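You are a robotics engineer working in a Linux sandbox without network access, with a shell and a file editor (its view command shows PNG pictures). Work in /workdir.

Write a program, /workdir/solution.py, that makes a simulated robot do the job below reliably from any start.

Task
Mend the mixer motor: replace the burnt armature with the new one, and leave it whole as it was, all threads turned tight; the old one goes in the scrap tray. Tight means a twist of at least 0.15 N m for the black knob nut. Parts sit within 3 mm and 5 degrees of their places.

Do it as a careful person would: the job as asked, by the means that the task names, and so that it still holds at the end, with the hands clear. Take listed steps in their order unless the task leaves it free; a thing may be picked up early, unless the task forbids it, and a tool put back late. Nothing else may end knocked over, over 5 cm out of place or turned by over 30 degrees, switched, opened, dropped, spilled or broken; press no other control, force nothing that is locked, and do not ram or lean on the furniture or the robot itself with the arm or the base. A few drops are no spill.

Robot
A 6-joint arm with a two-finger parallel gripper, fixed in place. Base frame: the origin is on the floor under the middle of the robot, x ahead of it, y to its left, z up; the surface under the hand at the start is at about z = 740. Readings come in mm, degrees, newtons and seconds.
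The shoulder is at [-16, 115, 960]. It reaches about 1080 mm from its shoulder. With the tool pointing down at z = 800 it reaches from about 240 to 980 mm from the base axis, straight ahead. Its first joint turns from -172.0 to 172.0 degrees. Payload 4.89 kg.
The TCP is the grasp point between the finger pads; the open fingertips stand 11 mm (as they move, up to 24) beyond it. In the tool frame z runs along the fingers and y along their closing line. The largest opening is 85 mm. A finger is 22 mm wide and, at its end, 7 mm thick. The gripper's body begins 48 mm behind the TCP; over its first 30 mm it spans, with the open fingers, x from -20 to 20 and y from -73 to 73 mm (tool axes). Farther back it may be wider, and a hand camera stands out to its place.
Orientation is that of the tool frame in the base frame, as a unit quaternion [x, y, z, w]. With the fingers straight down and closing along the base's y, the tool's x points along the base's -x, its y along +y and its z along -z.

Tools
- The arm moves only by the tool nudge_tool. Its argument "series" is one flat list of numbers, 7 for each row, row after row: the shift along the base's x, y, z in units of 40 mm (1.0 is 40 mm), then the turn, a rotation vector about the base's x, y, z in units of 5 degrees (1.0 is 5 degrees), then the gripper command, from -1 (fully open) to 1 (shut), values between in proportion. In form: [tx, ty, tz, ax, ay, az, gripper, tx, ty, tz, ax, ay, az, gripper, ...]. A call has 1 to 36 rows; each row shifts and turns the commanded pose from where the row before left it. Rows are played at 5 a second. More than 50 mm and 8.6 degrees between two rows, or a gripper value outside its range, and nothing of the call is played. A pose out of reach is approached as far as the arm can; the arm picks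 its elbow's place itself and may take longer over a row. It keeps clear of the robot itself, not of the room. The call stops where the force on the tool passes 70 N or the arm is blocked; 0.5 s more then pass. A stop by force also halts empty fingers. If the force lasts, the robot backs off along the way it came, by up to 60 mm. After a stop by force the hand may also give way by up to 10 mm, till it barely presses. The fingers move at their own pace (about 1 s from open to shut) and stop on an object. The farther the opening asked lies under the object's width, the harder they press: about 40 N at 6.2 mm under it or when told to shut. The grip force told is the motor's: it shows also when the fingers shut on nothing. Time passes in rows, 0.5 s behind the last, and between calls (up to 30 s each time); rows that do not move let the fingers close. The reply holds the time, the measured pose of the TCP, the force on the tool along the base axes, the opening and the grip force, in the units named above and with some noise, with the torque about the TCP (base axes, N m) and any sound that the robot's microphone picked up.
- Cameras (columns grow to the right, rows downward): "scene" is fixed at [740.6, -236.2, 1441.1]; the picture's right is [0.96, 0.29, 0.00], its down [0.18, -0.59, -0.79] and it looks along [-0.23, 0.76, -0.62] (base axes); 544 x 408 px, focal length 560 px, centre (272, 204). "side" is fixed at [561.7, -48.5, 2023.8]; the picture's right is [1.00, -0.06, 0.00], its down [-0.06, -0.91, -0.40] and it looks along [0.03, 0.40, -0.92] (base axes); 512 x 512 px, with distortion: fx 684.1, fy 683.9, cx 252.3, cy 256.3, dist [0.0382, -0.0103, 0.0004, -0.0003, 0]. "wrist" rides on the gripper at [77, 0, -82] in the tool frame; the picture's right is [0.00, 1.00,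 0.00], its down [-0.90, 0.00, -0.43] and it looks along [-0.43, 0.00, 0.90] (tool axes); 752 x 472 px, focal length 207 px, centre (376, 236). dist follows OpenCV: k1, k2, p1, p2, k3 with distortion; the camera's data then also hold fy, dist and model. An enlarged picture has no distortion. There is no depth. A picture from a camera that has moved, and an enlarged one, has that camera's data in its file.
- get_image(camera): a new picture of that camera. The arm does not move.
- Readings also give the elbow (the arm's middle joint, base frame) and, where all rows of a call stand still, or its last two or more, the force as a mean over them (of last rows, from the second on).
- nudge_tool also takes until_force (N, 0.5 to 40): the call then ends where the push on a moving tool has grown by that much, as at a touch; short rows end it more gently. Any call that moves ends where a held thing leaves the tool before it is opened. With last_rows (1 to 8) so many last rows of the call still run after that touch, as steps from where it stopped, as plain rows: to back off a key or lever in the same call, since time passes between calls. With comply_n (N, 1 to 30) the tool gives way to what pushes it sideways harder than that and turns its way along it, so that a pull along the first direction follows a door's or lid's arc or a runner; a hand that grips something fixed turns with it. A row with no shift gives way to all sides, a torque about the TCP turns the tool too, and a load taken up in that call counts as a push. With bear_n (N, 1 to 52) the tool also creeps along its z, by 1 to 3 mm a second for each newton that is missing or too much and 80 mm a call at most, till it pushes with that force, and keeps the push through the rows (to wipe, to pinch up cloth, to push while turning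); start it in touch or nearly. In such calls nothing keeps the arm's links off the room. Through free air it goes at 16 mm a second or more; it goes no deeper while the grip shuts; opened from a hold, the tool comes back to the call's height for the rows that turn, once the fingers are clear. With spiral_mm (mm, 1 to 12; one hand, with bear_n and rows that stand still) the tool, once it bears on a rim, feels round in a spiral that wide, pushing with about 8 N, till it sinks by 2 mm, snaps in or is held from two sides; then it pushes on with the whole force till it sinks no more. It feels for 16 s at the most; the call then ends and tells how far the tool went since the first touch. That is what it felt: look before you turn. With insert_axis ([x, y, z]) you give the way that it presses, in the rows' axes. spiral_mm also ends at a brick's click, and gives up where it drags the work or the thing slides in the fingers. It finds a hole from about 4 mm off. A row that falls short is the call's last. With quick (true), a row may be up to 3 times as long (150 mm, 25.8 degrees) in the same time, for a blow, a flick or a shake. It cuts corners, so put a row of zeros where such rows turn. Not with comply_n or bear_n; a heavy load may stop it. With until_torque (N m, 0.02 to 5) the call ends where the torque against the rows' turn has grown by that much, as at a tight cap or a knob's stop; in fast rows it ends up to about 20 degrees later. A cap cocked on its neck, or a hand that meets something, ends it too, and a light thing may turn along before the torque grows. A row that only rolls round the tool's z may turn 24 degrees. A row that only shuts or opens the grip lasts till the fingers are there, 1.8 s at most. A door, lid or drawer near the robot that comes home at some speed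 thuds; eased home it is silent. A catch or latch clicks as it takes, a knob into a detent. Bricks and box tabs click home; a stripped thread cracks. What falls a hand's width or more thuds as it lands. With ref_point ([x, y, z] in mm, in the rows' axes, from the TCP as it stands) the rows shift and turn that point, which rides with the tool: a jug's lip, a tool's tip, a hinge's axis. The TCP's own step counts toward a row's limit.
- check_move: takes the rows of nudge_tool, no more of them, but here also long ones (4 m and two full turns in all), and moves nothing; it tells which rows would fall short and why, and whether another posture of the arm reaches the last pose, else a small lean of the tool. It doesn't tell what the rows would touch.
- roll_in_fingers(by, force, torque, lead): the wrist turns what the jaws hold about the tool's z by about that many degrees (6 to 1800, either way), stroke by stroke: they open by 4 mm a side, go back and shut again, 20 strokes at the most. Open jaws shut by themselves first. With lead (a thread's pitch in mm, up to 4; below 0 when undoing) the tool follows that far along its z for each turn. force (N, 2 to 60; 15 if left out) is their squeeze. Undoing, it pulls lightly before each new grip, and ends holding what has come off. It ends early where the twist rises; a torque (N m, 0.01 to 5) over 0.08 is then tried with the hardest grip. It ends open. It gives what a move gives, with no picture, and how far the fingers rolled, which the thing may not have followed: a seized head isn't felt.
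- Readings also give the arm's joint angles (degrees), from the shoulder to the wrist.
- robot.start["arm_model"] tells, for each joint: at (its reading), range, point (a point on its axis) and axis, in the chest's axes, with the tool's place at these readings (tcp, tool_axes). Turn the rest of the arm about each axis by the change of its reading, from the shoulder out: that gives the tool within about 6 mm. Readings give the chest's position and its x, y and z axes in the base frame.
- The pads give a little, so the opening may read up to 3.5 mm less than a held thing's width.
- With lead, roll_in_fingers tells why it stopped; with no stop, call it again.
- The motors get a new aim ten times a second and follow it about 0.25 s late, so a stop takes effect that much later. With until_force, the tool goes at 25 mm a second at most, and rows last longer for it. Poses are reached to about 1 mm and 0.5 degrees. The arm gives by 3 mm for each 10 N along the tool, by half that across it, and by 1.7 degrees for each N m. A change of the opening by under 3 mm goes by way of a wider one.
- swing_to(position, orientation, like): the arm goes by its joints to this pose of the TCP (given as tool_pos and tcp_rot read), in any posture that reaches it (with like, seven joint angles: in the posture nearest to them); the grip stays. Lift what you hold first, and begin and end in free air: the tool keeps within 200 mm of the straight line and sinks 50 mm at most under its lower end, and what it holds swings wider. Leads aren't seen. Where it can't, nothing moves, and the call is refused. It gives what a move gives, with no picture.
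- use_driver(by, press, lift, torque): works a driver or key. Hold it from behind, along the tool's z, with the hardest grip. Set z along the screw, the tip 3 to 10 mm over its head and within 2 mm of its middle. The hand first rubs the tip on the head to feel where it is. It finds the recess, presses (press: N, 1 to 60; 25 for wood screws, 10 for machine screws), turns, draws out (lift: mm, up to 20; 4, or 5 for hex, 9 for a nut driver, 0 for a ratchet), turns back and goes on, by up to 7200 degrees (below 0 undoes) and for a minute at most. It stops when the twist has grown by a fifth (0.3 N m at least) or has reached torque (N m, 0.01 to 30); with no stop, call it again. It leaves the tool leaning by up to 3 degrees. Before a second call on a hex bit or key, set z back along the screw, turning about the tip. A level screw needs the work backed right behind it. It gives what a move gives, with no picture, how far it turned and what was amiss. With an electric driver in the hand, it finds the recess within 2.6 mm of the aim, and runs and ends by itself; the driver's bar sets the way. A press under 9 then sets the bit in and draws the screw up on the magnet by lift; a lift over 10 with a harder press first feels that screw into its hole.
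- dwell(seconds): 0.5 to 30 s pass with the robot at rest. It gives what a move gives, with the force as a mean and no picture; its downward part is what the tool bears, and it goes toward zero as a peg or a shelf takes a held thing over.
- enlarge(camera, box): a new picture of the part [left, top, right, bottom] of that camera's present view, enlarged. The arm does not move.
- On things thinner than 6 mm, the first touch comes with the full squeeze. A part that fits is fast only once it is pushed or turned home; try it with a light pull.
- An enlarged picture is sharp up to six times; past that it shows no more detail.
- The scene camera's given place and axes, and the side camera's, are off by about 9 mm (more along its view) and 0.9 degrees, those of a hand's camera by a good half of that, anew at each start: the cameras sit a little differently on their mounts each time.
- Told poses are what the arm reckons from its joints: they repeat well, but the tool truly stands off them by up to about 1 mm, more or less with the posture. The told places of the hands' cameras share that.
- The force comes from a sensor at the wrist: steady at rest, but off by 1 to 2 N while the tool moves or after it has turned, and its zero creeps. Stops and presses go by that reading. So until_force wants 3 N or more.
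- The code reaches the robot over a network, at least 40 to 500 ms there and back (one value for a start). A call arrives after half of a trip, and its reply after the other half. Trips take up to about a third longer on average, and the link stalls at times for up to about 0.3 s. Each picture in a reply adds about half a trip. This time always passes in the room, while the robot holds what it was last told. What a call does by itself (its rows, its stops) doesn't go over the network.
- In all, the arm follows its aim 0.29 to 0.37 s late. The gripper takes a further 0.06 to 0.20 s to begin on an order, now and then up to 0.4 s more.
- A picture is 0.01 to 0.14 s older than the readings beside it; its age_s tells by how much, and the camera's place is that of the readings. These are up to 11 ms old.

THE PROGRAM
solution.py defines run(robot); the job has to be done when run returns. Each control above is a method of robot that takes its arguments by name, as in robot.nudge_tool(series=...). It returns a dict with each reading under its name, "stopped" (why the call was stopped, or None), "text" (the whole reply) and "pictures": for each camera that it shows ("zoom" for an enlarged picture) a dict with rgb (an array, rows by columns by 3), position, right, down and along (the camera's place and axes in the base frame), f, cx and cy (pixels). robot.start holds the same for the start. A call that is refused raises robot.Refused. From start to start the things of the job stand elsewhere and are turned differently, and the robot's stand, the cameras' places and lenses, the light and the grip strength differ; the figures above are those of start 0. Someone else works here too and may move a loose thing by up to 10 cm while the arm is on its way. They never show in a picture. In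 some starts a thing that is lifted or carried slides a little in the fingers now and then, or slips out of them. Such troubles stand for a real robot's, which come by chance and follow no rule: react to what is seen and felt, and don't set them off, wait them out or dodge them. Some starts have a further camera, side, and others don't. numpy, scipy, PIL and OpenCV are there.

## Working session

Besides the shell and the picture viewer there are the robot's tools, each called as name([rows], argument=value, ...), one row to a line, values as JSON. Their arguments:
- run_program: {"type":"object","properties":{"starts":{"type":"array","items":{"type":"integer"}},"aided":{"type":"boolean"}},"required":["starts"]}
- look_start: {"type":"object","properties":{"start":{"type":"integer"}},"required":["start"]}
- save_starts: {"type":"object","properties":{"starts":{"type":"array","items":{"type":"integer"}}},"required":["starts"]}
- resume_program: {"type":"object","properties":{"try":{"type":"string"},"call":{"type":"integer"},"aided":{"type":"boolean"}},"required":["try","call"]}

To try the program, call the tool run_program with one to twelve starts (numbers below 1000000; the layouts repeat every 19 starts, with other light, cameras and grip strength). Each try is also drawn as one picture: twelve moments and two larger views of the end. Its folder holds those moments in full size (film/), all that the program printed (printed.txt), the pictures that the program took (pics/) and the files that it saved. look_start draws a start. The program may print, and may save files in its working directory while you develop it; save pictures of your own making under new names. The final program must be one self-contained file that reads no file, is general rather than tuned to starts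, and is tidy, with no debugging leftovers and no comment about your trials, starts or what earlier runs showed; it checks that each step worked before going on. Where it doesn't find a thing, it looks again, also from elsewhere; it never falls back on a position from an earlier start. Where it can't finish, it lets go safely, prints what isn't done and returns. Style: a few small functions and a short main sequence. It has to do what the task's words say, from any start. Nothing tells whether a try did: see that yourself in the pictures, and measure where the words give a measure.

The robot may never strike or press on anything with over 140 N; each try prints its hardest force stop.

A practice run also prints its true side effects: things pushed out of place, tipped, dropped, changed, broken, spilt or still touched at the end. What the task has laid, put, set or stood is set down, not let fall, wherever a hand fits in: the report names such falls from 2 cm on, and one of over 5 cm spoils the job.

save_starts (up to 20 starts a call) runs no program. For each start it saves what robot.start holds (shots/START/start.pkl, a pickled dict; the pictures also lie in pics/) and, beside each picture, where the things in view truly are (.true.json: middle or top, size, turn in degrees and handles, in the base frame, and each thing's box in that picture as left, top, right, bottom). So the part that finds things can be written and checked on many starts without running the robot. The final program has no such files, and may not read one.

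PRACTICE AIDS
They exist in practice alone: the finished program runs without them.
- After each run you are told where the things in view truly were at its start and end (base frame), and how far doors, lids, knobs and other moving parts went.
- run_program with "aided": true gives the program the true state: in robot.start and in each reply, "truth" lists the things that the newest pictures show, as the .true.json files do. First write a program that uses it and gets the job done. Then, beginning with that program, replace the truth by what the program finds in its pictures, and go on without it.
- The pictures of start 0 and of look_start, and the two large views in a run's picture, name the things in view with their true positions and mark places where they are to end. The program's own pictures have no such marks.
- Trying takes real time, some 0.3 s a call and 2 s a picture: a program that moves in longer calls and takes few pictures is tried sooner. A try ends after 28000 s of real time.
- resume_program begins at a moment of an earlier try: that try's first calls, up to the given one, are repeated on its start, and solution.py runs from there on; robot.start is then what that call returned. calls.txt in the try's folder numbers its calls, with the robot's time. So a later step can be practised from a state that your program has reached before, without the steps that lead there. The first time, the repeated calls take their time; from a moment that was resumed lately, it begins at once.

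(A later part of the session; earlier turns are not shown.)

```bash
cd /workdir && cat src/vision.py src/things.py
```

```text
# ---------------------------------------------------------------- seeing

def told_pose(picture):
    pose = shift(picture["position"])
    pose[:3, :3] = Rotation.from_matrix(np.c_[picture["right"], picture["down"], picture["along"]]).as_matrix()
    return pose


class View:
    """A picture from a camera that stands off its told pose by the mount; the hand hides a part of it."""

    def __init__(self, picture, mount, hand):
        self.rgb, self.f = picture["rgb"].astype(np.float32), picture["f"]
        self.centre, self.size = np.array([picture["cx"], picture["cy"]]) - 0.5, np.array(self.rgb.shape[1::-1])
        self.told, self.mount, self.hand = told_pose(picture), mount, hand
        tone = cv2.GaussianBlur(16 * np.sqrt(self.rgb), (0, 0), 0.8)
        dx, dy = cv2.Sobel(tone, -1, 1, 0) / 8, cv2.Sobel(tone, -1, 0, 1) / 8
        self.grain = np.dstack([(dy * dy - dx * dx).sum(2), (-2 * dx * dy).sum(2)])
        r, g, b = cv2.split(cv2.GaussianBlur(self.rgb, (0, 0), 1) + 1)
        ruddy, yellowness = (r > 1.5 * b) & (r > 1.15 * g), (g - b) / np.maximum(r - b, 1)
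        dark = np.clip(4 - 5 * g / np.percentile(np.maximum(r, g), 70), 0, 1) * ~ruddy
        self.hues = np.dstack([ruddy & (yellowness > 0.3), ruddy & (yellowness < 0.3), dark, -np.float32(ruddy)])

    @property
    def pose(self):
        return self.told @ self.mount

    def pixels(self, points):
        seen = moved(inverse(self.pose), points)
        return seen[..., :2] / np.maximum(seen[..., 2:], 1) * self.f + self.centre

    def scale(self, point):
        """Pixels for each mm at this point."""
        return self.f / max(moved(inverse(self.pose), point)[2], 30)

    def shows(self, points, things):
        inside = (abs(self.pixels(points) - self.size / 2) < self.size / 2 - 3).all(1)
        return inside & in_sight(points, self.pose[:3, 3], [self.hand, *things])

    def covered(self, things):
        """The pixels that the things take up."""
        mask = np.zeros(self.rgb.shape[:2], np.uint8)
        for thing in things:
            for solid in thing.solids:
                corners = np.clip(self.pixels(moved(thing.pose, solid.edges[:, :3])), -9999, 9999)
                cv2.fillConvexPoly(mask, cv2.convexHull(corners.astype(np.int32)), 1)
        return mask > 0

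    def evidence(self, slack, known=()):
        """Maps of how well each pixel, give or take the slack, suits each edge direction and each colour.
        What lies on known things counts less, what lies on the hand not at all."""
        power = norm(self.grain, axis=2) + 1e-6
        strength, spot = np.clip((np.sqrt(power) - 3) / 8, 0, 1), np.ones((int(slack / 2) * 2 + 1,) * 2, np.uint8)
        edges = [np.clip(self.grain @ np.float32([np.cos(a), np.sin(a)]) / power, 0, 1) ** 4 * strength
                 for a in np.arange(DIRECTIONS) * 2 * np.pi / DIRECTIONS]
        edges = np.dstack([cv2.GaussianBlur(cv2.dilate(edge, spot), (0, 0), slack / 3) for edge in edges])
        maps = np.dstack([edges - edges.mean(2, keepdims=True), self.hues])
        maps[self.covered(known)] *= 0.7
        maps[self.covered([self.hand])] = 0
        maps[[0, -1]] = maps[:, [0, -1]] = 0
        return maps

    def read(self, maps, points, channels, offsets):
        """The maps' values at the points (columns) when these are shifted by each offset (rows)."""
        x, y, depth = (np.float32(moved(inverse(self.pose), points).T)[:, None]
                       + np.float32((offsets @ self.pose[:3, :3]).T)[:, :, None].copy())
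        (width, height), (cx, cy), scale = self.size.tolist(), self.centre.tolist(), self.f / np.maximum(depth, 1)
        u = (x * scale + cx + 0.5).clip(0, width - 1).astype(np.int32)
        v = (y * scale + cy + 0.5).clip(0, height - 1).astype(np.int32)
        return maps.take((v * width + u) * maps.shape[2] + channels)

    def tangents(self, edges):
        return unit(self.pixels(edges[:, :3] + 0.1 * edges[:, 3:]) - self.pixels(edges[:, :3]))

    def shares(self, edges):
        """Weights with which edges that coincide in the picture count once."""
        spots = self.pixels(edges[:, :3]) / self.scale(edges[0, :3])
        return 1 / np.maximum(1 - cdist(spots, spots) / 3, 0).sum(1)

    def match(self, edges, reach):
        """For each point of the edges: how far across it the picture has a like edge, and how strong that is."""
        (tu, tv), steps = self.tangents(edges).T[:, :, None], np.arange(-reach - 1, reach + 1.1, 0.5)
        u, v = self.pixels(edges[:, :3]).T[:, :, None]
        grain = cv2.remap(self.grain, np.float32(u + steps * tv), np.float32(v - steps * tu), cv2.INTER_CUBIC)
        along = grain[..., 0] * (tu * tu - tv * tv) + grain[..., 1] * 2 * tu * tv
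        profile = np.sqrt(np.maximum(3 * along - 2 * norm(grain, axis=2), 0))
        before, here, after = profile[:, :-2], profile[:, 1:-1], profile[:, 2:]
        strength = ((here > before) & (here >= after)) * np.clip((here - 2) / 10, 0, 1)
        best = np.arange(len(edges)), (strength * np.exp(-1.5 * (steps[1:-1] / reach) ** 2)).argmax(1)
        between = (after - before)[best] / np.maximum((2 * here - before - after)[best], 1e-6)
        return steps[1:-1][best[1]] + 0.25 * np.clip(between, -1, 1), strength[best]


def put(things, pose):
    """Move things as one, so that the first of them has this pose."""
    move = pose @ inverse(things[0].pose)
    for thing in things:
        thing.pose = move @ thing.pose


def grid(half, step, a=X, b=Y):
    """Evenly spaced offsets that fill a disc in the plane of a and b."""
    ticks = np.arange(-int(half / step), int(half / step) + 1) * step
    points = (ticks[:, None, None] * a + ticks[:, None] * b).reshape(-1, 3)
    return points[norm(points, axis=1) <= half]


def ball(half, step):
    points = np.vstack([grid(half, step) + height * Z for height in np.unique(grid(half, step))])
    return points[norm(points, axis=1) <= half]


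def rate(things, view, maps, pose, offsets):
    """How well the things suit the view's evidence when the first of them has this pose, at each of the offsets."""
    move = pose @ inverse(things[0].pose)
    eye = moved(inverse(move), view.pose[:3, 3])
    edges = np.vstack([thing.outline(eye) for thing in things])
    skin = np.vstack([np.c_[moved(thing.pose, thing.skin), thing.colours] for thing in things])
    edges, skin = (points[in_sight(points[:, :3], eye, things)]
                   for points in (edges[::len(edges) // 700 + 1], skin[::len(skin) // 200 + 1]))
    edges = np.c_[moved(move, edges[:, :3]), edges[:, 3:] @ move[:3, :3].T]
    lengths, colours = np.cumsum(view.shares(edges)), skin[:, 3].astype(int)
    edges = edges[np.searchsorted(lengths, np.linspace(0, lengths[-1], 120))]
    directions = np.round(bearing(view.tangents(edges).T) * DIRECTIONS / 180).astype(int) % DIRECTIONS
    by_edges = view.read(maps, edges[:, :3], directions, offsets).mean(1)
    by_colours = view.read(maps, moved(move, skin[:, :3]), colours, offsets) @ (1 / (np.bincount(colours) + 5))[colours]
    return (by_edges + 0.3 * by_colours) * np.sqrt(lengths[-1])


def search(things, views, poses, offsets, step, known=()):
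    """Poses for the first of the things out of all poses at all offsets, the best looking first."""
    evidence = [(view, view.evidence(max(2, step * view.scale(poses[0][:3, 3])), known)) for view in views]
    found, nearness = [], np.interp(norm(offsets[:, :2], axis=1), [60, 200], [1, 0.8])
    for pose in poses:
        rating = nearness * sum(rate(things, view, maps, pose, offsets) for view, maps in evidence)
        for _ in range(3):
            best = rating.argmax()
            found.append((rating[best], shift(offsets[best]) @ pose))
            rating[norm(offsets - offsets[best], axis=1) < 3 * step] = -1
    return [pose for _, pose in sorted(found, key=lambda entry: -entry[0])]


def seen_edges(things, view, others):
    edges = np.vstack([thing.outline(view.pose[:3, 3]) for thing in things])
    return edges[view.shows(edges[:, :3], [*things, *others])]


def fit(things, views, others, freedom, axes=np.eye(4), reach=10, mount_freedom=(0,) * 6):
    """Move the things as one, and the camera on its mount, till their edges lie on those of the pictures.
    A freedom tells how far the three shifts and the three turns may roughly go."""
    stiffness, total = 1 / (np.r_[freedom, mount_freedom] + 1e-4) ** 2, np.zeros(12)
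    for reach in np.geomspace(reach, 2, 10):
        pivot = shift(things[0].middle - axes[:3, 3]) @ axes
        matrix, vector = np.diag(stiffness), -stiffness * total
        for view in views:
            edges = seen_edges(things, view, others)
            if len(edges) < 10:
                continue
            points, across = edges[:, :3], view.tangents(edges)[:, ::-1] * [1, -1]
            offsets, strengths = view.match(edges, reach)
            pull = ((view.pixels(points + 0.1 * np.eye(3)[:, None]) - view.pixels(points)) * across).sum(2).T / 0.1
            slopes = np.hstack([sign * part @ frame[:3, :3] for sign, frame in ((1, pivot), (-1, view.pose))
                                for part in (pull, np.radians(np.cross(points - frame[:3, 3], pull)))])
            weighted = slopes.T * 0.2 * strengths / (1 + (3 * offsets / reach) ** 2)
            matrix, vector = matrix + weighted @ slopes, vector + weighted @ offsets
        step = np.linalg.solve(matrix, vector)
        total += step
        put(things, pivot @ shift(step[:3]) @ turn(step[3:6]) @ inverse(pivot) @ things[0].pose)
        views[0].mount[:] = views[0].mount @ shift(step[6:9]) @ turn(step[9:])


def likeness(things, view, others):
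    """The share of the things' edges that the picture bears out, and how much edge speaks for them on balance."""
    edges, eye = seen_edges(things, view, others), view.pose[:3, 3]
    if len(edges) < 10:
        return 0, 0
    hidden = in_sight(np.vstack([thing.outline(eye)[:, :3] for thing in things]), eye, things).sum() / len(edges) - 1
    strengths, shares = view.match(edges, np.clip(0.5 * view.scale(things[0].middle), 1, 3))[1], view.shares(edges)
    borne = np.minimum(3 * strengths, 1) @ shares
    return borne / shares.sum() / (1 + 0.15 * hidden), borne - 0.4 * shares.sum()


def off_colour(thing, view, others):
    """The share of the thing's skin in view that lacks its colour in the picture."""
    skin = moved(thing.pose, thing.skin)
    hues = view.read(view.hues, skin, thing.colours - WARM, np.zeros((1, 3)))[0]
    seen = view.shows(skin, [thing, *others])
    return np.sum(1 - hues[seen & (thing.colours != GREY)]) / (seen.sum() + 1)


def recognise(things, views, others, guesses, freedom, axes=np.eye(4)):
    """Fit the things from each guess, then from shaken copies of the best; returns the share that they end with."""
    first, tried, dice = things[0], [], np.random.default_rng(0)
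    for guess in [*guesses, *[None] * 2 * int(max(freedom))]:
        if guess is None:
            shake, pivot = 0.4 * dice.normal(0, freedom), shift(first.middle - axes[:3, 3]) @ axes
            guess = pivot @ shift(shake[:3]) @ turn(shake[3:]) @ inverse(pivot) @ first.pose
        put(things, guess)
        fit(things, views, others, freedom, axes, reach=max(4, 2 * views[0].scale(first.middle)))
        shares, balances = zip(*[likeness(things, view, others) for view in views])
        tried.append((sum(balances), min(shares), first.pose))
        _, share, pose = max(tried, key=lambda entry: entry[0])
        put(things, pose)
    return share


def calibrate(things, views):
    """Find the things and the camera's true mount from views spread evenly round them."""
    guess = things[0].pose
    places = np.array([search(things, [view], [guess], grid(22, 1.2), 1.2)[0][:3, 3] for view in views])
    put(things, shift(places.mean(0) - guess[:3, 3]) @ guess)
    errors = [(places.mean(0) - place) @ view.pose[:3, :3] for place, view in zip(places, views)]
    views[0].mount[:] = views[0].mount @ shift(np.mean(errors, axis=0))
    for reach in (24, 10):
        fit(things, views, [], (5, 5, 0, 0, 0, 5), reach=reach, mount_freedom=(6, 6, 6, 0.7, 0.7, 0.7))
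    return min(likeness(things, view, [])[0] for view in views)


class Thing:
    """Solids that move as one.

    marks: further edges; bore: the radius of a hole along z; holds: poses where the fingers take it, across its
    width along y; tilts: rotation vectors with which it may be found; rests: those with which it is set down for
    a new grip; haunts: the places that it was taken from or brought to.
    """

    def __init__(self, name, solids, marks=(), is_round=False, bore=0, holds=(), width=0, tilts=(0 * X,), rests=(),
                 pose=np.eye(4)):
        self.name, self.solids, self.marks, self.is_round, self.bore = name, solids, list(marks), is_round, bore
        self.holds, self.width, self.tilts, self.rests, self.pose, self.haunts = holds, width, tilts, rests, pose, []
        self.skin = np.vstack([solid.skin for solid in solids])
        self.colours = np.concatenate([[solid.colour] * len(solid.skin) for solid in solids])
        self.centre = Z * (self.skin[:, 2].min() + self.skin[:, 2].max()) / 2
        self.radius = norm(self.skin - self.centre, axis=1).max()

    @property
    def middle(self):
        return moved(self.pose, self.centre)

    @property
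    def upright(self):
        return angle_between(Z, self.pose[:3, 2]) < 15

    def outline(self, eye):
        edges = np.vstack([solid.outline(moved(inverse(self.pose), eye)) for solid in self.solids] + self.marks)
        return np.c_[moved(self.pose, edges[:, :3]), edges[:, 3:] @ self.pose[:3, :3].T]

    def distance(self, points):
        points = moved(inverse(self.pose), points)
        return np.maximum(np.min([solid.distance(points) for solid in self.solids], axis=0),
                          self.bore - norm(points[:, :2], axis=1))

    def has_room(self, pose, others, give):
        """Whether, at this pose, it is neither deeper in the table than the give nor largely inside the others."""
        core = moved(pose, 0.75 * self.skin + 0.25 * self.centre)
        return moved(pose, self.skin)[:, 2].min() > TABLE - give and np.mean(clearance(core, others) < 0) < 0.35


def clearance(points, things):
    """Each point's distance from the table or the nearest of the things."""
    return np.min([points[:, 2] - TABLE] + [thing.distance(points) for thing in things], axis=0)


def in_sight(points, eye, things):
    seen = np.ones(len(points), bool)
    for thing in things:
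        local = moved(inverse(thing.pose), np.vstack([points, eye]))
        for solid in thing.solids:
            seen[seen] = ~solid.hides(local[:-1][seen], local[-1])
    return seen


def pair(xs, ys, zs, colour=GREY):
    """A block and its twin, half a turn away."""
    return [block(np.multiply(xs, side), np.multiply(ys, side), zs, colour) for side in (1, -1)]


def walls(x, y, thickness, height, colour):
    return (pair((-x, x), (y - thickness, y), (0, height), colour)
            + pair((x - thickness, x), (-y, y), (0, height), colour))


# ---------------------------------------------------------------- the things of the job, each with its foot at z = 0

def make_frame():
    return Thing("motor frame", [block((-48, 48), (-35, 35), (36, 66))] + pair((32.5, 48), (-12, 12), (10, 98))
                 + [drum((98, 117), 2.4, x=x) for x in STUDS], [ring(0, 0, 66, 21.6)], bore=21.6)


def make_bridge():
    return Thing("bearing bridge", pair((9, 49.8), (-11.9, 11.9), (14, 24)) + [drum((14, 27), 12)]
                 + pair((14.7, 30.7), (-7, 7), (0, 14), DARK),
                 [ring(0, 0, 27, 7), ring(0, 0, 27, 4.45)] + [ring(x, 0, 24, 3.6) for x in STUDS],
                 holds=[shift(18 * Z)] + [shift([x, 0, 12]) @ turn(X * a) for x in (27, -27) for a in (90, -90)],
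                 width=24, tilts=[*np.outer((0, 35, 71, 90, 135, 180), X), 30 * Y, 90 * Y], rests=(90 * Y, -90 * Y))


def make_nut():
    return Thing("knob nut", [drum((0, 8.6), 7, DARK), drum((8.6, 20), 12.1, DARK)],
                 [ring(0, 0, z, 2.95) for z in (0, 20)], is_round=True, holds=[shift(13 * Z)], width=24,
                 tilts=np.outer((0, 30, 58, 90, 120, 150, 180), X), rests=(0 * X, 90 * X))


def make_armature(name, copper):
    return Thing(name, [drum((0, 112.8), 4), drum((112.8, 114), (4, 2.8)), drum((25.6, 56), 20.45),
                        drum((17.5, 20.6), (15.1, 17.7), copper), drum((20.6, 60.3), 17.7, copper),
                        drum((60.3, 69), (17.7, 11.3), copper), drum((69, 85), 11.4, copper)], [ring(0, 0, 85, 8.8)],
                 is_round=True, holds=[shift(78 * Z)], width=22.8, tilts=np.outer(range(0, 109, 18), X), rests=[90 * X])


def make_tray():
    return Thing("scrap tray", walls(85, 47.5, 2, 30, RED) + [block((-85, 85), (-47.5, 47.5), (0, 3), RED)])


def make_stand():
    return Thing("armature stand", [drum((0, 18), 36, WARM)], is_round=True, bore=5)


def make_nest():
    return Thing("motor", walls(62, 48, 11.5, 20, WARM))


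def make_hand(pose, gap, whole=True):
    """The gripper round its TCP; the whole hand has the wrist and the camera too."""
    tip, pad = np.interp(gap, [0, 24, 50, 70, 85], [24, 23.7, 20.8, 16, 11]), gap / 2
    return Thing("hand", pair((-11, 11), (pad, pad + 7), (tip - 42, tip))
                 + pair((-8, 8), (pad + 7, pad + 14), (tip - 42, tip - 5))
                 + pair((-19, 19), (pad + 2, pad + 30), (tip - 75, tip - 42))
                 + [block((-20, 20), (-65, 65), (-80, -42))]
                 + whole * [drum((-200, -78), 45), block((55, 100), (-23, 23), (-115, -72))], pose=pose)


@functools.cache
def hand_skin(gap):
    return make_hand(np.eye(4), gap).skin
```

```bash
cd /workdir && cat src/job.py
```

```text
# ---------------------------------------------------------------- taking and putting

def awkwardness(arm, pose):
    """Grows as the hand leans, most of all away from the robot, and as the wrist winds up."""
    lean, away = angle_between(-Z, pose[:3, 2]), -pose[:2, 2] @ unit((pose[:3, 3] - arm.base)[:2])
    if lean > STEEPEST or abs(pose[2, 1]) > 0.35:
        return np.inf
    wrist = arm.wrist_turn(pose) - 0.1 * arm.reading["joint angles"][-1]
    return lean ** 2 / 30 + 100 * max(away, 0) + 300 * abs(pose[2, 1]) + wrist ** 2 / 1000


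def gets_to(bench, thing, pose, opening, room):
    """Whether the arm can come down to this hand pose at the thing, with some room round the open hand and with
    nothing else for the fingers to close on."""
    points = np.vstack([moved(pose, hand_skin(opening)) + rise * Z for rise in (0, 20, 50)])
    margins = [(points[points[:, 2] < TABLE + height], room) for height in (30, 140)]
    margins.append((moved(pose, hand_skin(opening - 11)), 0))
    return ((points[:, 2] > TABLE - 2).all()
            and all((other.distance(body) > least).all() for body, least in margins for other in bench.others(thing))
            and bench.arm.reaches(pose) and bench.arm.reaches(shift(100 * Z) @ pose))


def handiest(bench, thing, poses, room):
    """The least awkward of these hand poses at the thing that the arm gets to, or None."""
    costs = np.array([awkwardness(bench.arm, pose) for pose in poses])
    ranked = [poses[i] for i in costs.argsort() if costs[i] < np.inf]
    return next((pose for pose in ranked if gets_to(bench, thing, pose, thing.width + SPREAD, room)), None)


def variants(thing, poses):
    """The poses and, for a round thing, their turns about its axis."""
    return [pose @ turn(Z * spin) for pose in poses for spin in range(0, 360, 15 if thing.is_round else 360)]


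def grasps(thing):
    """Hand poses, in the thing's own frame, in which just the pads touch it."""
    hand = make_hand(np.eye(4), thing.width + 4)
    for hold, slant, sign in itertools.product(thing.holds, (0, 10, 20, 30, 45, 60, 75, 90, 120, 135, 150), (1, -1)):
        grasp = shift(4.5 * np.sin(np.radians(slant)) * Z) @ turn(Y * (180 - sign * slant)) @ shift(-PADS * Z)
        if min(thing.distance(moved(thing.pose @ hold @ grasp, hand.skin)).min(),
               hand.distance(moved(inverse(hold @ grasp), thing.skin)).min()) > -0.6:
            yield from (hold @ turn(Z * spin) @ grasp for spin in range(0, 360, 15 if thing.is_round else 180))


def off_the_table(grasp, pose):
    """The grasp, raised as far as the fingertips need to clear the table when the thing has this pose."""
    tips = np.array(list(itertools.product((-11, 11), (-19, 19), [PADS + 8])))
    return shift(pose[2, :3] * max(0, TABLE + 1 - moved(pose @ grasp, tips)[:, 2].min())) @ grasp


def plan_grasp(bench, thing, start, goals):
    """A hand pose at the thing, lying at the start, with which it can also be put at one of the goals, or None."""
    goals, options = variants(thing, goals), []
    downs = np.array([-goal[2, :3] for goal in goals])
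    for grasp in grasps(thing):
        lean = angle_between(downs, grasp[:3, 2]).min()
        if lean < STEEPEST:
            options.append((awkwardness(bench.arm, start @ grasp) + max(lean - 30, 0) ** 2 / 8, grasp))
    options = [grasp for cost, grasp in sorted(options, key=lambda entry: entry[0]) if cost < np.inf]
    for room, grasp in itertools.product(ROOMS, options):
        grasp = off_the_table(off_the_table(grasp, start), goals[(downs @ grasp[:3, 2]).argmax()])
        if all(handiest(bench, thing, [pose @ grasp for pose in end], room) is not None for end in ([start], goals)):
            return start @ grasp


def plan_pinch(bench, thing):
    """A hand pose, with its opening, that has the fingers on either side of some piece of the thing, or None."""
    skin, options = moved(thing.pose, thing.skin), []
    for heading, lean, aside, up in itertools.product(range(0, 360, 10), (0, 20, -20), range(-24, 25, 6), (0, 7, 14)):
        pose = hand_pose(skin.mean(0) + up * Z, heading) @ turn(Y * lean) @ shift([aside, 0, -PADS])
        x, y, z = moved(inverse(pose), skin).T
        if np.mean((abs(x) < 8) & (z < PADS + 6)) > 0.05 and abs(aside) < 0.5 * thing.radius:
            low, high = y[abs(x) < 13].min(), y[abs(x) < 13].max()
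            cost = high - low + 2 * abs(aside) + 2 * up + awkwardness(bench.arm, pose) / 4
            options.append((cost, pose @ shift(Y * (low + high) / 2), round(high - low + 7)))
    return next(((pose, opening) for _, pose, opening in sorted(options, key=lambda entry: entry[0])
                 if opening < 85 and gets_to(bench, thing, pose, opening, min(ROOMS))), None)


def pinch(arm, pose, opening):
    """Come down to the pose from above, and shut the fingers there."""
    arm.opening = opening
    arm.settle(shift(45 * Z) @ pose)
    if not arm.go(pose, step=5, until_force=6):
        arm.settle(pose)
    elif arm.pose[2, 3] > pose[2, 3] + 5:
        raise Mishap("the fingers met something on their way down")
    arm.grip(0)


def grip(bench, thing, goals):
    """Come down over the thing, looking at it on the way, and shut the fingers on it."""
    arm, seen = bench.arm, False
    for _ in range(5):
        pose = plan_grasp(bench, thing, thing.pose, goals)
        if pose is None:
            raise Mishap(f"the hand can't get at the {thing.name}")
        above = shift(55 * Z) @ pose
        if seen and norm((above - arm.aim)[:3, 3]) < 15 and norm(rotvec(above @ inverse(arm.aim))) < 20:
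            break
        arm.opening = 70
        bench.hop(above)
        seen = bench.check(thing)
        if not seen:
            raise Mishap(f"the {thing.name} is no longer where it was")
    pinch(arm, pose, thing.width + SPREAD)
    if abs(arm.gap - thing.width) > 3.5:
        raise Mishap(f"the fingers did not get the {thing.name}")


def fish_out(bench, thing):
    """Lift a part out of a tight place by whatever piece of it the fingers get at."""
    arm, plan = bench.arm, plan_pinch(bench, thing)
    if not plan:
        raise Mishap(f"the hand can't get at the {thing.name}")
    bench.hop(shift(55 * Z) @ plan[0])
    pinch(arm, *plan)
    if not arm.pinching:
        raise Mishap(f"the fingers did not get the {thing.name}")
    bench.hold(thing, inverse(arm.pose) @ thing.pose)
    lift(bench, 18)


def roll(bench, by, torque):
    """Turn the nut in the fingers till something ends that; returns what did, and how far it has turned."""
    arm, turned = bench.arm, 0
    for _ in range(6):
        arm.reading = bench.robot.roll_in_fingers(by=by, lead=float(np.sign(by) * PITCH), torque=torque)
        arm.aim, turned = arm.pose, turned + abs(arm.reading.get("fingers rolled", 0))
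        arm.opening = 0 if arm.pinching else arm.gap
        if arm.reading["stopped"]:
            break
    return arm.reading["stopped"] or "", turned


def take(bench, thing, goals, threaded):
    """Grip the thing and, if it is threaded on, unscrew it."""
    grip(bench, thing, goals)
    thing.haunts.append(thing.middle)
    in_hand = inverse(bench.arm.pose) @ thing.pose
    if threaded and "still held" not in roll(bench, -1800, 0.6)[0]:
        raise Mishap(f"the {thing.name} has not come off into the fingers")
    bench.hold(thing, in_hand)


def tighten(bench, nut):
    """Run the nut down its stud till the twist is reached."""
    arm = bench.arm
    grip(bench, nut, [nut.pose])
    why, turned = roll(bench, 1800, TIGHT)
    arm.opening = nut.width + SPREAD
    arm.go(arm.aim, shift(55 * Z) @ arm.aim, step=15)
    if "torque asked for" not in why or turned < 0.7 * 360 * THREAD / PITCH:
        raise Mishap("the nut has not run down and come tight")
    nut.pose = shift(-THREAD * Z) @ nut.pose


def aim_at(bench, goals):
    """The handiest hand pose that has the held thing at one of the goals."""
    poses = [goal @ inverse(bench.in_hand) for goal in variants(bench.held, goals)]
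    for room in ROOMS:
        pose = handiest(bench, bench.held, poses, room)
        if pose is not None:
            return pose
    raise Mishap(f"the hand can't get the {bench.held.name} to its place")


def release(bench):
    bench.let_go()
    bench.arm.grip(bench.arm.gap + SPREAD)
    bench.arm.go(shift(55 * Z) @ bench.arm.aim, step=15)


def lift(bench, height):
    """Lift what has just been gripped; what is caught or too heavy for a part is put back."""
    start = bench.arm.aim
    if bench.arm.go(shift(height * Z) @ start, step=5, until_force=13):
        bench.arm.go(start, step=5, until_force=20)
        release(bench)
        raise Mishap("what the fingers had would not come up")


def set_down(bench, goals):
    """Carry the held thing to one of the goals, and let go once it touches the table."""
    thing = bench.held
    bench.hop(shift(25 * Z) @ aim_at(bench, goals))
    bench.check_hand()
    pose = aim_at(bench, goals)
    bench.arm.go(shift(25 * Z) @ pose, shift(8 * Z) @ pose, step=10)
    if not bench.arm.go(shift(-8 * Z) @ pose, step=1.5, until_force=4) or bench.arm.pose[2, 3] > pose[2, 3] + 5:
        raise Mishap(f"the {thing.name} has not met the table where it should")
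    release(bench)
    thing.pose = pose @ bench.in_hand


def insert(bench, frame, seat, heights):
    """Line the held thing up over its seat in the frame at each of these heights, and let it down onto that."""
    arm, thing = bench.arm, bench.held
    pose = aim_at(bench, [frame.pose @ seat])
    thing.haunts.append(moved(frame.pose @ seat, thing.centre))
    bench.hop(shift(heights[0] * Z) @ pose)
    seat = inverse(frame.pose) @ pose @ bench.in_hand
    for height in heights:
        if arm.go(shift(height * Z) @ pose, step=5, until_force=8):
            raise Mishap(f"the {thing.name} met something over its place")
        seen = bench.check_hand(frame)
        pose = frame.pose @ seat @ inverse(bench.in_hand)
        if not seen or not gets_to(bench, thing, pose, thing.width + SPREAD, -1):
            raise Mishap(f"the {thing.name} does not sit well in the fingers")
        arm.settle(shift(height * Z) @ pose)
    touched = arm.go(shift(-8 * Z) @ pose, step=1.5, until_force=6)
    if arm.pose[2, 3] > pose[2, 3] + 2.5:
        arm.play([arm.aim], bear_n=8, spiral_mm=4, insert_axis=[0, 0, -1])
    if not touched or arm.pose[2, 3] > pose[2, 3] + 2.5:
        arm.go(shift(heights[0] * Z) @ arm.aim, step=10)
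        raise Mishap(f"the {thing.name} has not gone home")
    release(bench)
    thing.pose = frame.pose @ seat


def slanted(floor):
    """The poses from which an armature that stands on its tip comes to lie in the middle of the floor."""
    return [floor @ turn(Z * yaw) @ shift([-58, 0, 6]) @ turn(Y * tilt) for yaw in (0, 180) for tilt in (30, 55)]


def lay_down(bench, floor):
    """Stand the slanted armature on its tip, and let it swing down in the fingers till it lies."""
    arm = bench.arm
    bench.check_hand()
    pose = aim_at(bench, slanted(floor))
    bench.hop(shift(12 * Z) @ pose)
    if not arm.go(shift(-12 * Z) @ pose, step=2.5, until_force=4):
        raise Mishap("the armature has not met the floor")
    axis = (pose @ bench.in_hand)[:3, 2]
    tilts = np.radians(np.linspace(angle_between(Z, axis), 86, 12))
    heights = np.maximum(78 * np.cos(tilts) + 4 * np.sin(tilts), 52 * np.cos(tilts) + 20.5 * np.sin(tilts))
    runs = np.cumsum(heights[:-1] * np.diff(tilts))
    arm.play([shift(run * unit(axis * [1, 1, 0]) + (height - heights[0]) * Z) @ arm.aim
              for run, height in zip(runs, heights[1:])], until_force=15)
    release(bench)


def put_aside(bench, spot):
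    """Put the held thing down at the spot, however it sits in the fingers; one that would topple is laid down."""
    arm, thing = bench.arm, bench.held
    skin = moved(arm.aim @ bench.in_hand, thing.skin)
    if np.ptp(skin[:, 2]) > 80 and thing.is_round:
        return lay_down(bench, shift(spot))
    pose = shift(spot - [*skin[:, :2].mean(0), skin[:, 2].min()]) @ arm.aim
    bench.hop(shift(25 * Z) @ pose)
    arm.go(shift(-15 * Z) @ pose, step=2.5, until_force=4)
    release(bench)


# ---------------------------------------------------------------- the job

class Repair:
    """The steps of the job; seats are the parts' poses in the motor frame."""

    def __init__(self, robot):
        self.bench = Bench(robot)
        self.frame, self.bridge, self.nuts = make_frame(), make_bridge(), [make_nut(), make_nut()]
        self.old, self.new = make_armature("burnt armature", DARK), make_armature("new armature", RED)
        self.tray, self.stand = make_tray(), make_stand()
        self.seats = {self.bridge: shift(84 * Z), self.old: shift(10 * Z), self.new: shift(10 * Z),
                      **{nut: shift([x, 0, 108]) for nut, x in zip(self.nuts, STUDS)}}

    def survey(self, frame):
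        """Find the tray, the new armature and the motor, and learn from the motor how the hand camera sits."""
        bench = self.bench
        parts, nest = [self.bridge, self.old, *self.nuts], make_nest()
        nest.pose, self.new.pose = frame.pose, self.stand.pose @ shift(6 * Z)
        for part in parts:
            part.pose = frame.pose @ self.seats[part]
        groups, bench.things = ([self.tray], [self.stand, self.new], [nest, frame, *parts]), []
        for things, places in zip(groups, [bench.glimpse(things) for things in groups]):
            bench.find(things, places[0])
        views, ahead = [], bearing(frame.middle - bench.arm.base) - 11
        for side, stud in zip((-135, -45, 45, 135), 2 * STUDS):
            bench.hop(hand_pose(moved(frame.pose, np.array([0.6 * stud, 0, 175])), ahead + side))
            views.append(bench.look(frame.middle + 25 * Z, 68))
        if calibrate([frame, *parts], views) < LIKE:
            raise Mishap("the views of the motor don't agree")

    def free_spot(self, thing):
        """A bare place on the table between the motor and the robot."""
        bench = self.bench
        front = on_table(self.frame.middle + 130 * unit(on_table(bench.arm.base) - on_table(self.frame.middle)))
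        bench.hover(front)
        view, points, spots = bench.look(front, 220), front + grid(230, 4), front + grid(140, 10)
        busy = view.read(view.evidence(4), np.zeros((1, 3)), np.arange(DARK), points).max(1) > 0.45
        busy |= ~view.shows(points, bench.others(thing))
        room = cdist(spots, points[busy]).min(1, initial=999) - thing.radius
        cost = norm(spots - front, axis=1) + norm(spots - thing.middle, axis=1) + 10 * np.maximum(50 - room, 0)
        return spots[cost.argmin()]

    def off_seat(self, thing):
        return norm((thing.pose - self.frame.pose @ self.seats[thing])[:3, 3])

    def locate(self, thing):
        """Find a part anew, and what it may have knocked aside. On its seat, it is lined up by that."""
        self.bench.find([thing])
        seat = self.frame.pose @ self.seats[thing]
        off = (thing.pose - seat)[:3, 3]
        if angle_between(Z, thing.pose[:3, 2]) < 8 and norm(off[:2]) < 4 and norm(off) < 8:
            thing.pose = shift(Z * np.clip(off[2], 0, THREAD)) @ seat
        for loose in (self.tray, self.stand):
            if norm(loose.middle - thing.middle) < 180:
                self.bench.confirm([loose], loose.middle)

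    def pick_up(self, thing, goals):
        """Get the part into the fingers so that it can go to one of the goals, if need be by way of the table."""
        bench = self.bench
        if bench.held:
            return
        for _ in range(3):
            if plan_grasp(bench, thing, thing.pose, goals) is None:
                self.shift_grip(thing, goals)
        self.take_out(thing, goals)

    def shift_grip(self, thing, goals):
        """Get the part to a bare spot, if possible turned so that a new grip takes it on to one of the goals."""
        bench, spot = self.bench, self.free_spot(thing)
        rests = resting(thing, spot, thing.rests)
        for choice in ([rest for rest in rests[::2] if plan_grasp(bench, thing, rest, goals) is not None], rests):
            if choice and plan_grasp(bench, thing, thing.pose, choice) is not None:
                self.take_out(thing, choice)
                return set_down(bench, choice)
        fish_out(bench, thing)
        put_aside(bench, spot)
        bench.find([thing])

    def take_out(self, thing, goals):
        """Take the part and lift it straight up till it is free."""
        mounted = self.off_seat(thing) < 8
        take(self.bench, thing, goals, mounted and thing in self.nuts)
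        lift(self.bench, 45 if mounted and thing not in self.nuts else 18)

    def park(self, thing):
        """Stand the part upright on the table."""
        bench = self.bench
        if bench.held or not thing.upright or thing.pose[2, 3] > TABLE + 5:
            goals = resting(thing, self.free_spot(thing), [0 * X])
            self.pick_up(thing, goals)
            set_down(bench, goals)
            if not bench.check(thing):
                raise Mishap(f"the {thing.name} does not stand where it was set down")

    def in_tray(self, thing):
        return not self.bench.held and (abs(moved(inverse(self.tray.pose), thing.middle)) < [60, 35, 32]).all()

    def scrap(self, thing):
        """Lay the armature in the tray."""
        bench, tray = self.bench, self.tray
        bench.find([tray])
        if self.in_tray(thing):
            return
        self.pick_up(thing, slanted(tray.pose))
        bench.hop(shift(70 * Z) @ aim_at(bench, slanted(tray.pose)))
        if not bench.check(tray):
            raise Mishap("the tray is no longer where it was")
        lay_down(bench, tray.pose)
        bench.find([thing])
        if not self.in_tray(thing):
            raise Mishap(f"the {thing.name} does not lie in the tray")

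    def mount(self, thing):
        """Put the part in its place in the motor."""
        nut = thing in self.nuts
        seat = shift(THREAD * Z * nut) @ self.seats[thing]
        if not thing.upright and thing is not self.new:
            self.park(thing)
        self.pick_up(thing, [self.frame.pose @ seat])
        insert(self.bench, self.frame, seat, (22, 12) if nut else (52, 34) if thing is self.bridge else (118, 48))
        if nut:
            tighten(self.bench, thing)
        if not self.bench.check(thing, ON_ITS_SEAT) or self.off_seat(thing) > (4 if nut else 3):
            raise Mishap(f"the {thing.name} does not sit in its place")

    def withdraw(self, frame):
        """Put down whatever is still in the fingers, and take the hand clear."""
        if self.bench.held:
            put_aside(self.bench, self.free_spot(self.bench.held))
        self.bench.hover(frame.middle)

    def recover(self, thing):
        """After a mishap, go on with a part that is held and has given no trouble so far; else let go and look."""
        bench, arm = self.bench, self.bench.arm
        if bench.holding:
            lift(bench, 20)
            if not bench.troubled:
                bench.troubled = True
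                return
            put_aside(bench, self.free_spot(bench.held))
        bench.let_go()
        if arm.pinching:
            arm.go(shift(-50 * Z) @ arm.aim, step=2.5, until_force=5)
        arm.grip(min(85, max(arm.gap + SPREAD, 36)))
        if thing in self.seats:
            self.locate(thing)

    def attempt(self, step, thing):
        """Whether the step gets done, at once or after some mishaps."""
        mishaps = []
        while len(mishaps) < ATTEMPTS and mishaps.count(Lost) < SEARCHES:
            try:
                if mishaps:
                    self.recover(thing)
                step(thing)
                return True
            except (Mishap, self.bench.robot.Refused) as mishap:
                print(f"Trouble in '{step.__name__} the {thing.name}': {mishap}")
                mishaps.append(type(mishap))
        return False


def run(robot):
    job = Repair(robot)
    steps = [(job.survey, job.frame),
             *[(job.park, part) for part in (*job.nuts, job.bridge)],
             (job.scrap, job.old),
             *[(job.mount, part) for part in (job.new, job.bridge, *job.nuts)]]
    while steps and job.attempt(*steps[0]):
        steps.pop(0)
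    job.attempt(job.withdraw, job.frame)
    for step, thing in steps:
        print(f"Not done: {step.__name__} the {thing.name}")
```

```bash
cd /workdir && cat dev/t15.py; cat dev/lib.py; cut -c1-150 runs/026_start69/calls.txt | head -130; ls runs/026_start69/pics | head -100 | tr '\n' ' '; cat runs/026_start69/printed.txt
```

```text
"""replay the confirmations of parts"""
exec(open('/workdir/dev/lib.py').read()); cv2.setNumThreads(1); import re
cases=[]; keys=set()
for run in sorted(glob.glob('/workdir/runs/0*')):
    r=run.split('/')[-1]
    if r[:3]<sys.argv[1]: continue
    ns=[]
    for l in open(run+'/log.txt'):
        if m:=re.match(r'\s+SEE (\d+) ',l): ns.append(int(m[1]))
        elif m:=re.match(r'\s+CONFIRM (\w+) \[(.*?)\]',l):
            ns=ns[-2:] if len(ns)>1 and ns[-1]-ns[-2]==2 else ns[-1:]
            if ns:
                s=pickle.load(open(f'{run}/s{ns[0]:03d}.pkl','rb')); mid=np.array(m[2].split(),float); key=(r,s['things'][0][0],*np.round(mid/15),len(ns))
                if make(*s['things'][0]).holds and key not in keys: keys.add(key); cases.append((r,ns,mid,m[1]))
            ns=[]
        elif 'PRINT' in l or 'STEP' in l: ns=[]
def one(c):
    r,ns,mid,old=c; t0=time.time(); v,th,ot,s=seen(r,ns[0]); views=[v]; t=th[0]; o=''; bad=False
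    tr=[q for q in v.truth or [] if t.name in q['name'] and all(norm(x.middle-q['centre'])>8 for x in ot if x.name==t.name)]
    sight=unit(mid-v.pose[:3,3]); tr=[q for q in tr if norm(np.cross(q['centre']-mid,sight))<14+.3*t.radius]
    for n in ns:
        if n!=ns[0]: views.append(seen(r,n)[0]); mid=t.middle
        ok=bool(make_out(t,views,mid,ot)); o+=' | %d l%.2f c%.2f lie%d'%(ok,min(likeness([t],w,ot)[0] for w in views),max(off_colour(t,w,ot) for w in views),t.has_room(t.pose,ot,3))
        if tr: e=norm(t.middle-tr[0]['centre']); dt=angle_between(Z,t.pose[:3,2])-tr[0]['tilt']; o+=' e%.1f dt%.0f'%(e,dt)
        if not ok: break
    bad=ok!=bool(tr) or ok and len(ns)>1 and (e>2.5 or abs(dt)>7)
    return bool(tr),bad,f"{'**' if bad else '  '}{r[1:3]}/{r[9:]}:{ns} {t.name[:5]} {'T%d'%tr[0]['tilt'] if tr else '--'}{o} {time.time()-t0:.0f}s"
from multiprocessing import Pool
with Pool(2) as p: out=p.map(one,cases,1)
for tr,bad,l in out:
    if tr or bad or ' | 1' in l: print(l)
print(len(out))
import pickle, glob, json, time, sys, os
for f in ('geom','things','arm','vision','bench','job'): exec(open(f'/workdir/src/{f}.py').read())
np.set_printoptions(precision=2, suppress=True, linewidth=200)
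def campose(p):
    C = shift(p['position']); C[:3,:3] = Rotation.from_matrix(np.c_[p['right'], p['down'], p['along']]).as_matrix(); return C
def toolpose(s):
    T = shift(s['tool_pos']); T[:3,:3] = Rotation.from_quat(s['tcp_rot']).as_matrix(); return T
NOM = shift([76.9, 0, -81.5]) @ turn(Z * 90) @ turn(X * -25.5)
def load(f, mount=None):
    d = pickle.load(open(f,'rb')); p = d['pic']; s = d['state']
    if 'rgb' not in p: p['rgb'] = cv2.imdecode(p['png'],1)
    hand = make_hand(toolpose(s), s['finger_gap'])
    if 'wrist' in f: hand.solids = hand.solids[:-2]
    v = View(p, np.eye(4) if mount is None else mount, hand); v.tag = d.get('tag'); v.truth = d.get('truth'); v.tool = toolpose(s); v.d = d
    return v
def truth(tr, name):
    return [t for t in tr if t['name']==name]
def draw(v, things, others=(), text='', colour=(0,255,0), im=None):
    if im is None: im = v.rgb[:,:,::-1].astype(np.uint8).copy()
    for a in v.pixels(seen_edges(things, v, others)[:,:3]): cv2.circle(im,(int(a[0]*16),int(a[1]*16)),14,colour,-1,cv2.LINE_AA,4)
    cv2.putText(im,text,(5,22),0,.7,(0,255,255),2); return im
def sheet(ims, f='/tmp/b.png', cols=3, k=.75):
    ims=[cv2.resize(i,(int(752*k),int(472*k)),interpolation=cv2.INTER_AREA) for i in ims]; ims+=[ims[0]*0]*(-len(ims)%cols)
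    cv2.imwrite(f,np.vstack([np.hstack(ims[i:i+cols]) for i in range(0,len(ims),cols)]))
def motor():
    m=[make_frame(), make_bridge(), make_nut(), make_nut(), make_armature('old',DARK)]
    for t,p in zip(m[1:],([0,0,84],[40,0,108],[-40,0,108],[0,0,10])): t.pose=shift(p)
    return m
def supply():
    s=[Thing('stand',[drum((0,18),36,WARM)],is_round=True), make_armature('new',RED)]; s[1].pose=shift(6*Z); return s
def tray(): return [Thing('tray', walls(84,46.5,2,29.5,RED)+[block((-84,84),(-46.5,46.5),(0,3),RED)])]
def at(tr,name,i=0):
    t=truth(tr,name); return np.array(t[i].get('centre',t[i].get('top'))) if t else np.full(3,np.nan)
def make(name, pose):
    t = {'motor frame':make_frame,'bearing bridge':make_bridge,'knob nut':make_nut,'scrap tray':make_tray,'burnt armature':lambda:make_armature(name,DARK),'new armature':lambda:make_armature(name,RED),
         'armature stand':lambda:Thing(name,[drum((0,18),36,WARM)],is_round=True,bore=5),'motor':lambda:Thing(name,walls(62,48,11.5,20,WARM))}[name]()
    t.pose=pose; return t
def seen(run,n):
    s=pickle.load(open(f'/workdir/runs/{run}/s{n:03d}.pkl','rb')); v=load(f'/workdir/runs/{run}/z{n:03d}_wrist.pkl',s['mount'])
    return v,[make(*t) for t in s['things']],[make(*t) for t in s['others']],s
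1 0.1 s get_image
2 1.9 s get_image
3 2.1 s get_image
4 9.5 s nudge_tool
5 9.6 s enlarge
6 14.1 s nudge_tool
7 14.1 s enlarge
8 17.8 s nudge_tool
9 17.9 s enlarge
10 27.6 s nudge_tool
11 27.6 s enlarge
12 31.0 s nudge_tool
13 31.1 s enlarge
14 34.4 s nudge_tool
15 34.5 s enlarge
16 37.8 s nudge_tool
17 37.9 s enlarge
18 43.7 s nudge_tool
19 43.7 s enlarge
20 48.2 s nudge_tool
21 48.2 s enlarge
22 50.4 s nudge_tool
23 51.3 s nudge_tool
24 52.4 s nudge_tool
25 55.0 s nudge_tool
26 55.9 s nudge_tool
27 57.3 s nudge_tool
28 123.7 s roll_in_fingers
29 199.3 s roll_in_fingers
30 231.0 s roll_in_fingers
31 232.4 s nudge_tool
32 237.4 s nudge_tool
33 237.4 s enlarge
34 239.7 s nudge_tool
35 242.0 s nudge_tool
36 243.2 s nudge_tool
37 244.7 s nudge_tool
38 244.8 s enlarge
39 248.8 s nudge_tool
40 248.9 s enlarge
41 253.2 s nudge_tool
42 253.3 s enlarge
43 255.4 s nudge_tool
44 256.3 s nudge_tool
45 257.2 s nudge_tool
46 258.0 s nudge_tool
47 260.7 s nudge_tool
48 261.6 s nudge_tool
49 263.0 s nudge_tool
50 329.4 s roll_in_fingers
51 392.2 s roll_in_fingers
52 437.7 s roll_in_fingers
53 439.1 s nudge_tool
54 443.8 s nudge_tool
55 445.3 s nudge_tool
56 449.0 s nudge_tool
57 449.0 s enlarge
58 451.5 s enlarge
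59 454.0 s enlarge
60 456.4 s enlarge
61 462.0 s nudge_tool
62 462.1 s enlarge
63 466.5 s enlarge
64 469.0 s enlarge
65 471.6 s enlarge
66 478.8 s nudge_tool
67 479.0 s enlarge
68 485.1 s enlarge
69 492.2 s nudge_tool
70 492.3 s enlarge
71 494.7 s enlarge
72 497.2 s enlarge
73 504.9 s nudge_tool
74 505.0 s enlarge
75 510.2 s enlarge
76 518.1 s nudge_tool
77 518.2 s enlarge
78 523.8 s enlarge
79 526.8 s enlarge
80 529.6 s enlarge
81 533.0 s enlarge
82 541.1 s nudge_tool
83 541.2 s enlarge
84 552.8 s nudge_tool
85 552.9 s enlarge
86 555.7 s enlarge
87 557.5 s enlarge
88 560.1 s enlarge
89 566.0 s nudge_tool
90 566.1 s enlarge
91 570.9 s enlarge
92 573.5 s enlarge
93 579.9 s nudge_tool
94 580.0 s enlarge
95 582.8 s enlarge
96 584.9 s enlarge
97 591.3 s nudge_tool
98 591.4 s enlarge
99 596.2 s enlarge
100 604.0 s nudge_tool
101 604.0 s enlarge
102 606.8 s enlarge
103 608.8 s enlarge
104 614.6 s nudge_tool
105 614.7 s enlarge
106 619.6 s enlarge
107 622.0 s enlarge
108 624.5 s enlarge
109 627.0 s enlarge
110 635.4 s nudge_tool
111 635.5 s enlarge
112 638.3 s enlarge
113 640.8 s enlarge
114 647.2 s nudge_tool
115 647.3 s enlarge
116 655.8 s nudge_tool
117 655.9 s enlarge
118 661.0 s nudge_tool
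119 661.0 s enlarge
120 663.2 s nudge_tool
121 664.1 s nudge_tool
122 665.0 s nudge_tool
123 665.8 s nudge_tool
124 668.5 s nudge_tool
125 669.3 s nudge_tool
126 670.6 s nudge_tool
127 672.0 s nudge_tool
128 674.2 s nudge_tool
129 675.6 s nudge_tool
130 678.9 s nudge_tool
000_scene.json 000_scene.png 000_side.json 000_side.png 000_wrist.json 000_wrist.png 001_scene.json 001_scene.png 002_scene.json 002_scene.png 003_scene.json 003_scene.png 006_zoom.json 006_zoom.png 008_zoom.json 008_zoom.png 011_zoom.json 011_zoom.png 014_zoom.json 014_zoom.png 016_zoom.json 016_zoom.png 019_zoom.json 019_zoom.png 021_zoom.json 021_zoom.png 024_zoom.json 024_zoom.png 026_zoom.json 026_zoom.png 043_zoom.json 043_zoom.png 049_zoom.json 049_zoom.png 051_zoom.json 051_zoom.png 053_zoom.json 053_zoom.png 072_zoom.json 072_zoom.png 073_zoom.json 073_zoom.png 074_zoom.json 074_zoom.png 075_zoom.json 075_zoom.png 078_zoom.json 078_zoom.png 079_zoom.json 079_zoom.png 080_zoom.json 080_zoom.png 081_zoom.json 081_zoom.png 083_zoom.json 083_zoom.png 084_zoom.json 084_zoom.png 087_zoom.json 087_zoom.png 088_zoom.json 088_zoom.png 089_zoom.json 089_zoom.png 091_zoom.json 091_zoom.png 092_zoom.json 092_zoom.png 094_zoom.json 094_zoom.png 096_zoom.json 096_zoom.png 097_zoom.json 097_zoom.png 098_zoom.json 098_zoom.png 099_zoom.json 099_zoom.png 101_zoom.json 101_zoom.png 104_zoom.json 104_zoom.png 105_zoom.json 105_zoom.png 106_zoom.json 106_zoom.png 107_zoom.json 107_zoom.png 109_zoom.json 109_zoom.png 110_zoom.json 110_zoom.png 111_zoom.json 111_zoom.png 113_zoom.json 113_zoom.png 114_zoom.json 114_zoom.png 116_zoom.json 116_zoom.png Trouble in 'park the knob nut': stopped in row 20: the held thing left the tool; the commanded pose is now the measured one
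Trouble in 'park the knob nut': stopped in row 8: the held thing left the tool; the commanded pose is now the measured one
Trouble in 'park the knob nut': the knob nut is not to be seen
Trouble in 'park the knob nut': the knob nut is not to be seen
Not done: park the knob nut
Not done: park the bearing bridge
Not done: scrap the burnt armature
Not done: mount the new armature
Not done: mount the bearing bridge
Not done: mount the knob nut
Not done: mount the knob nut
```

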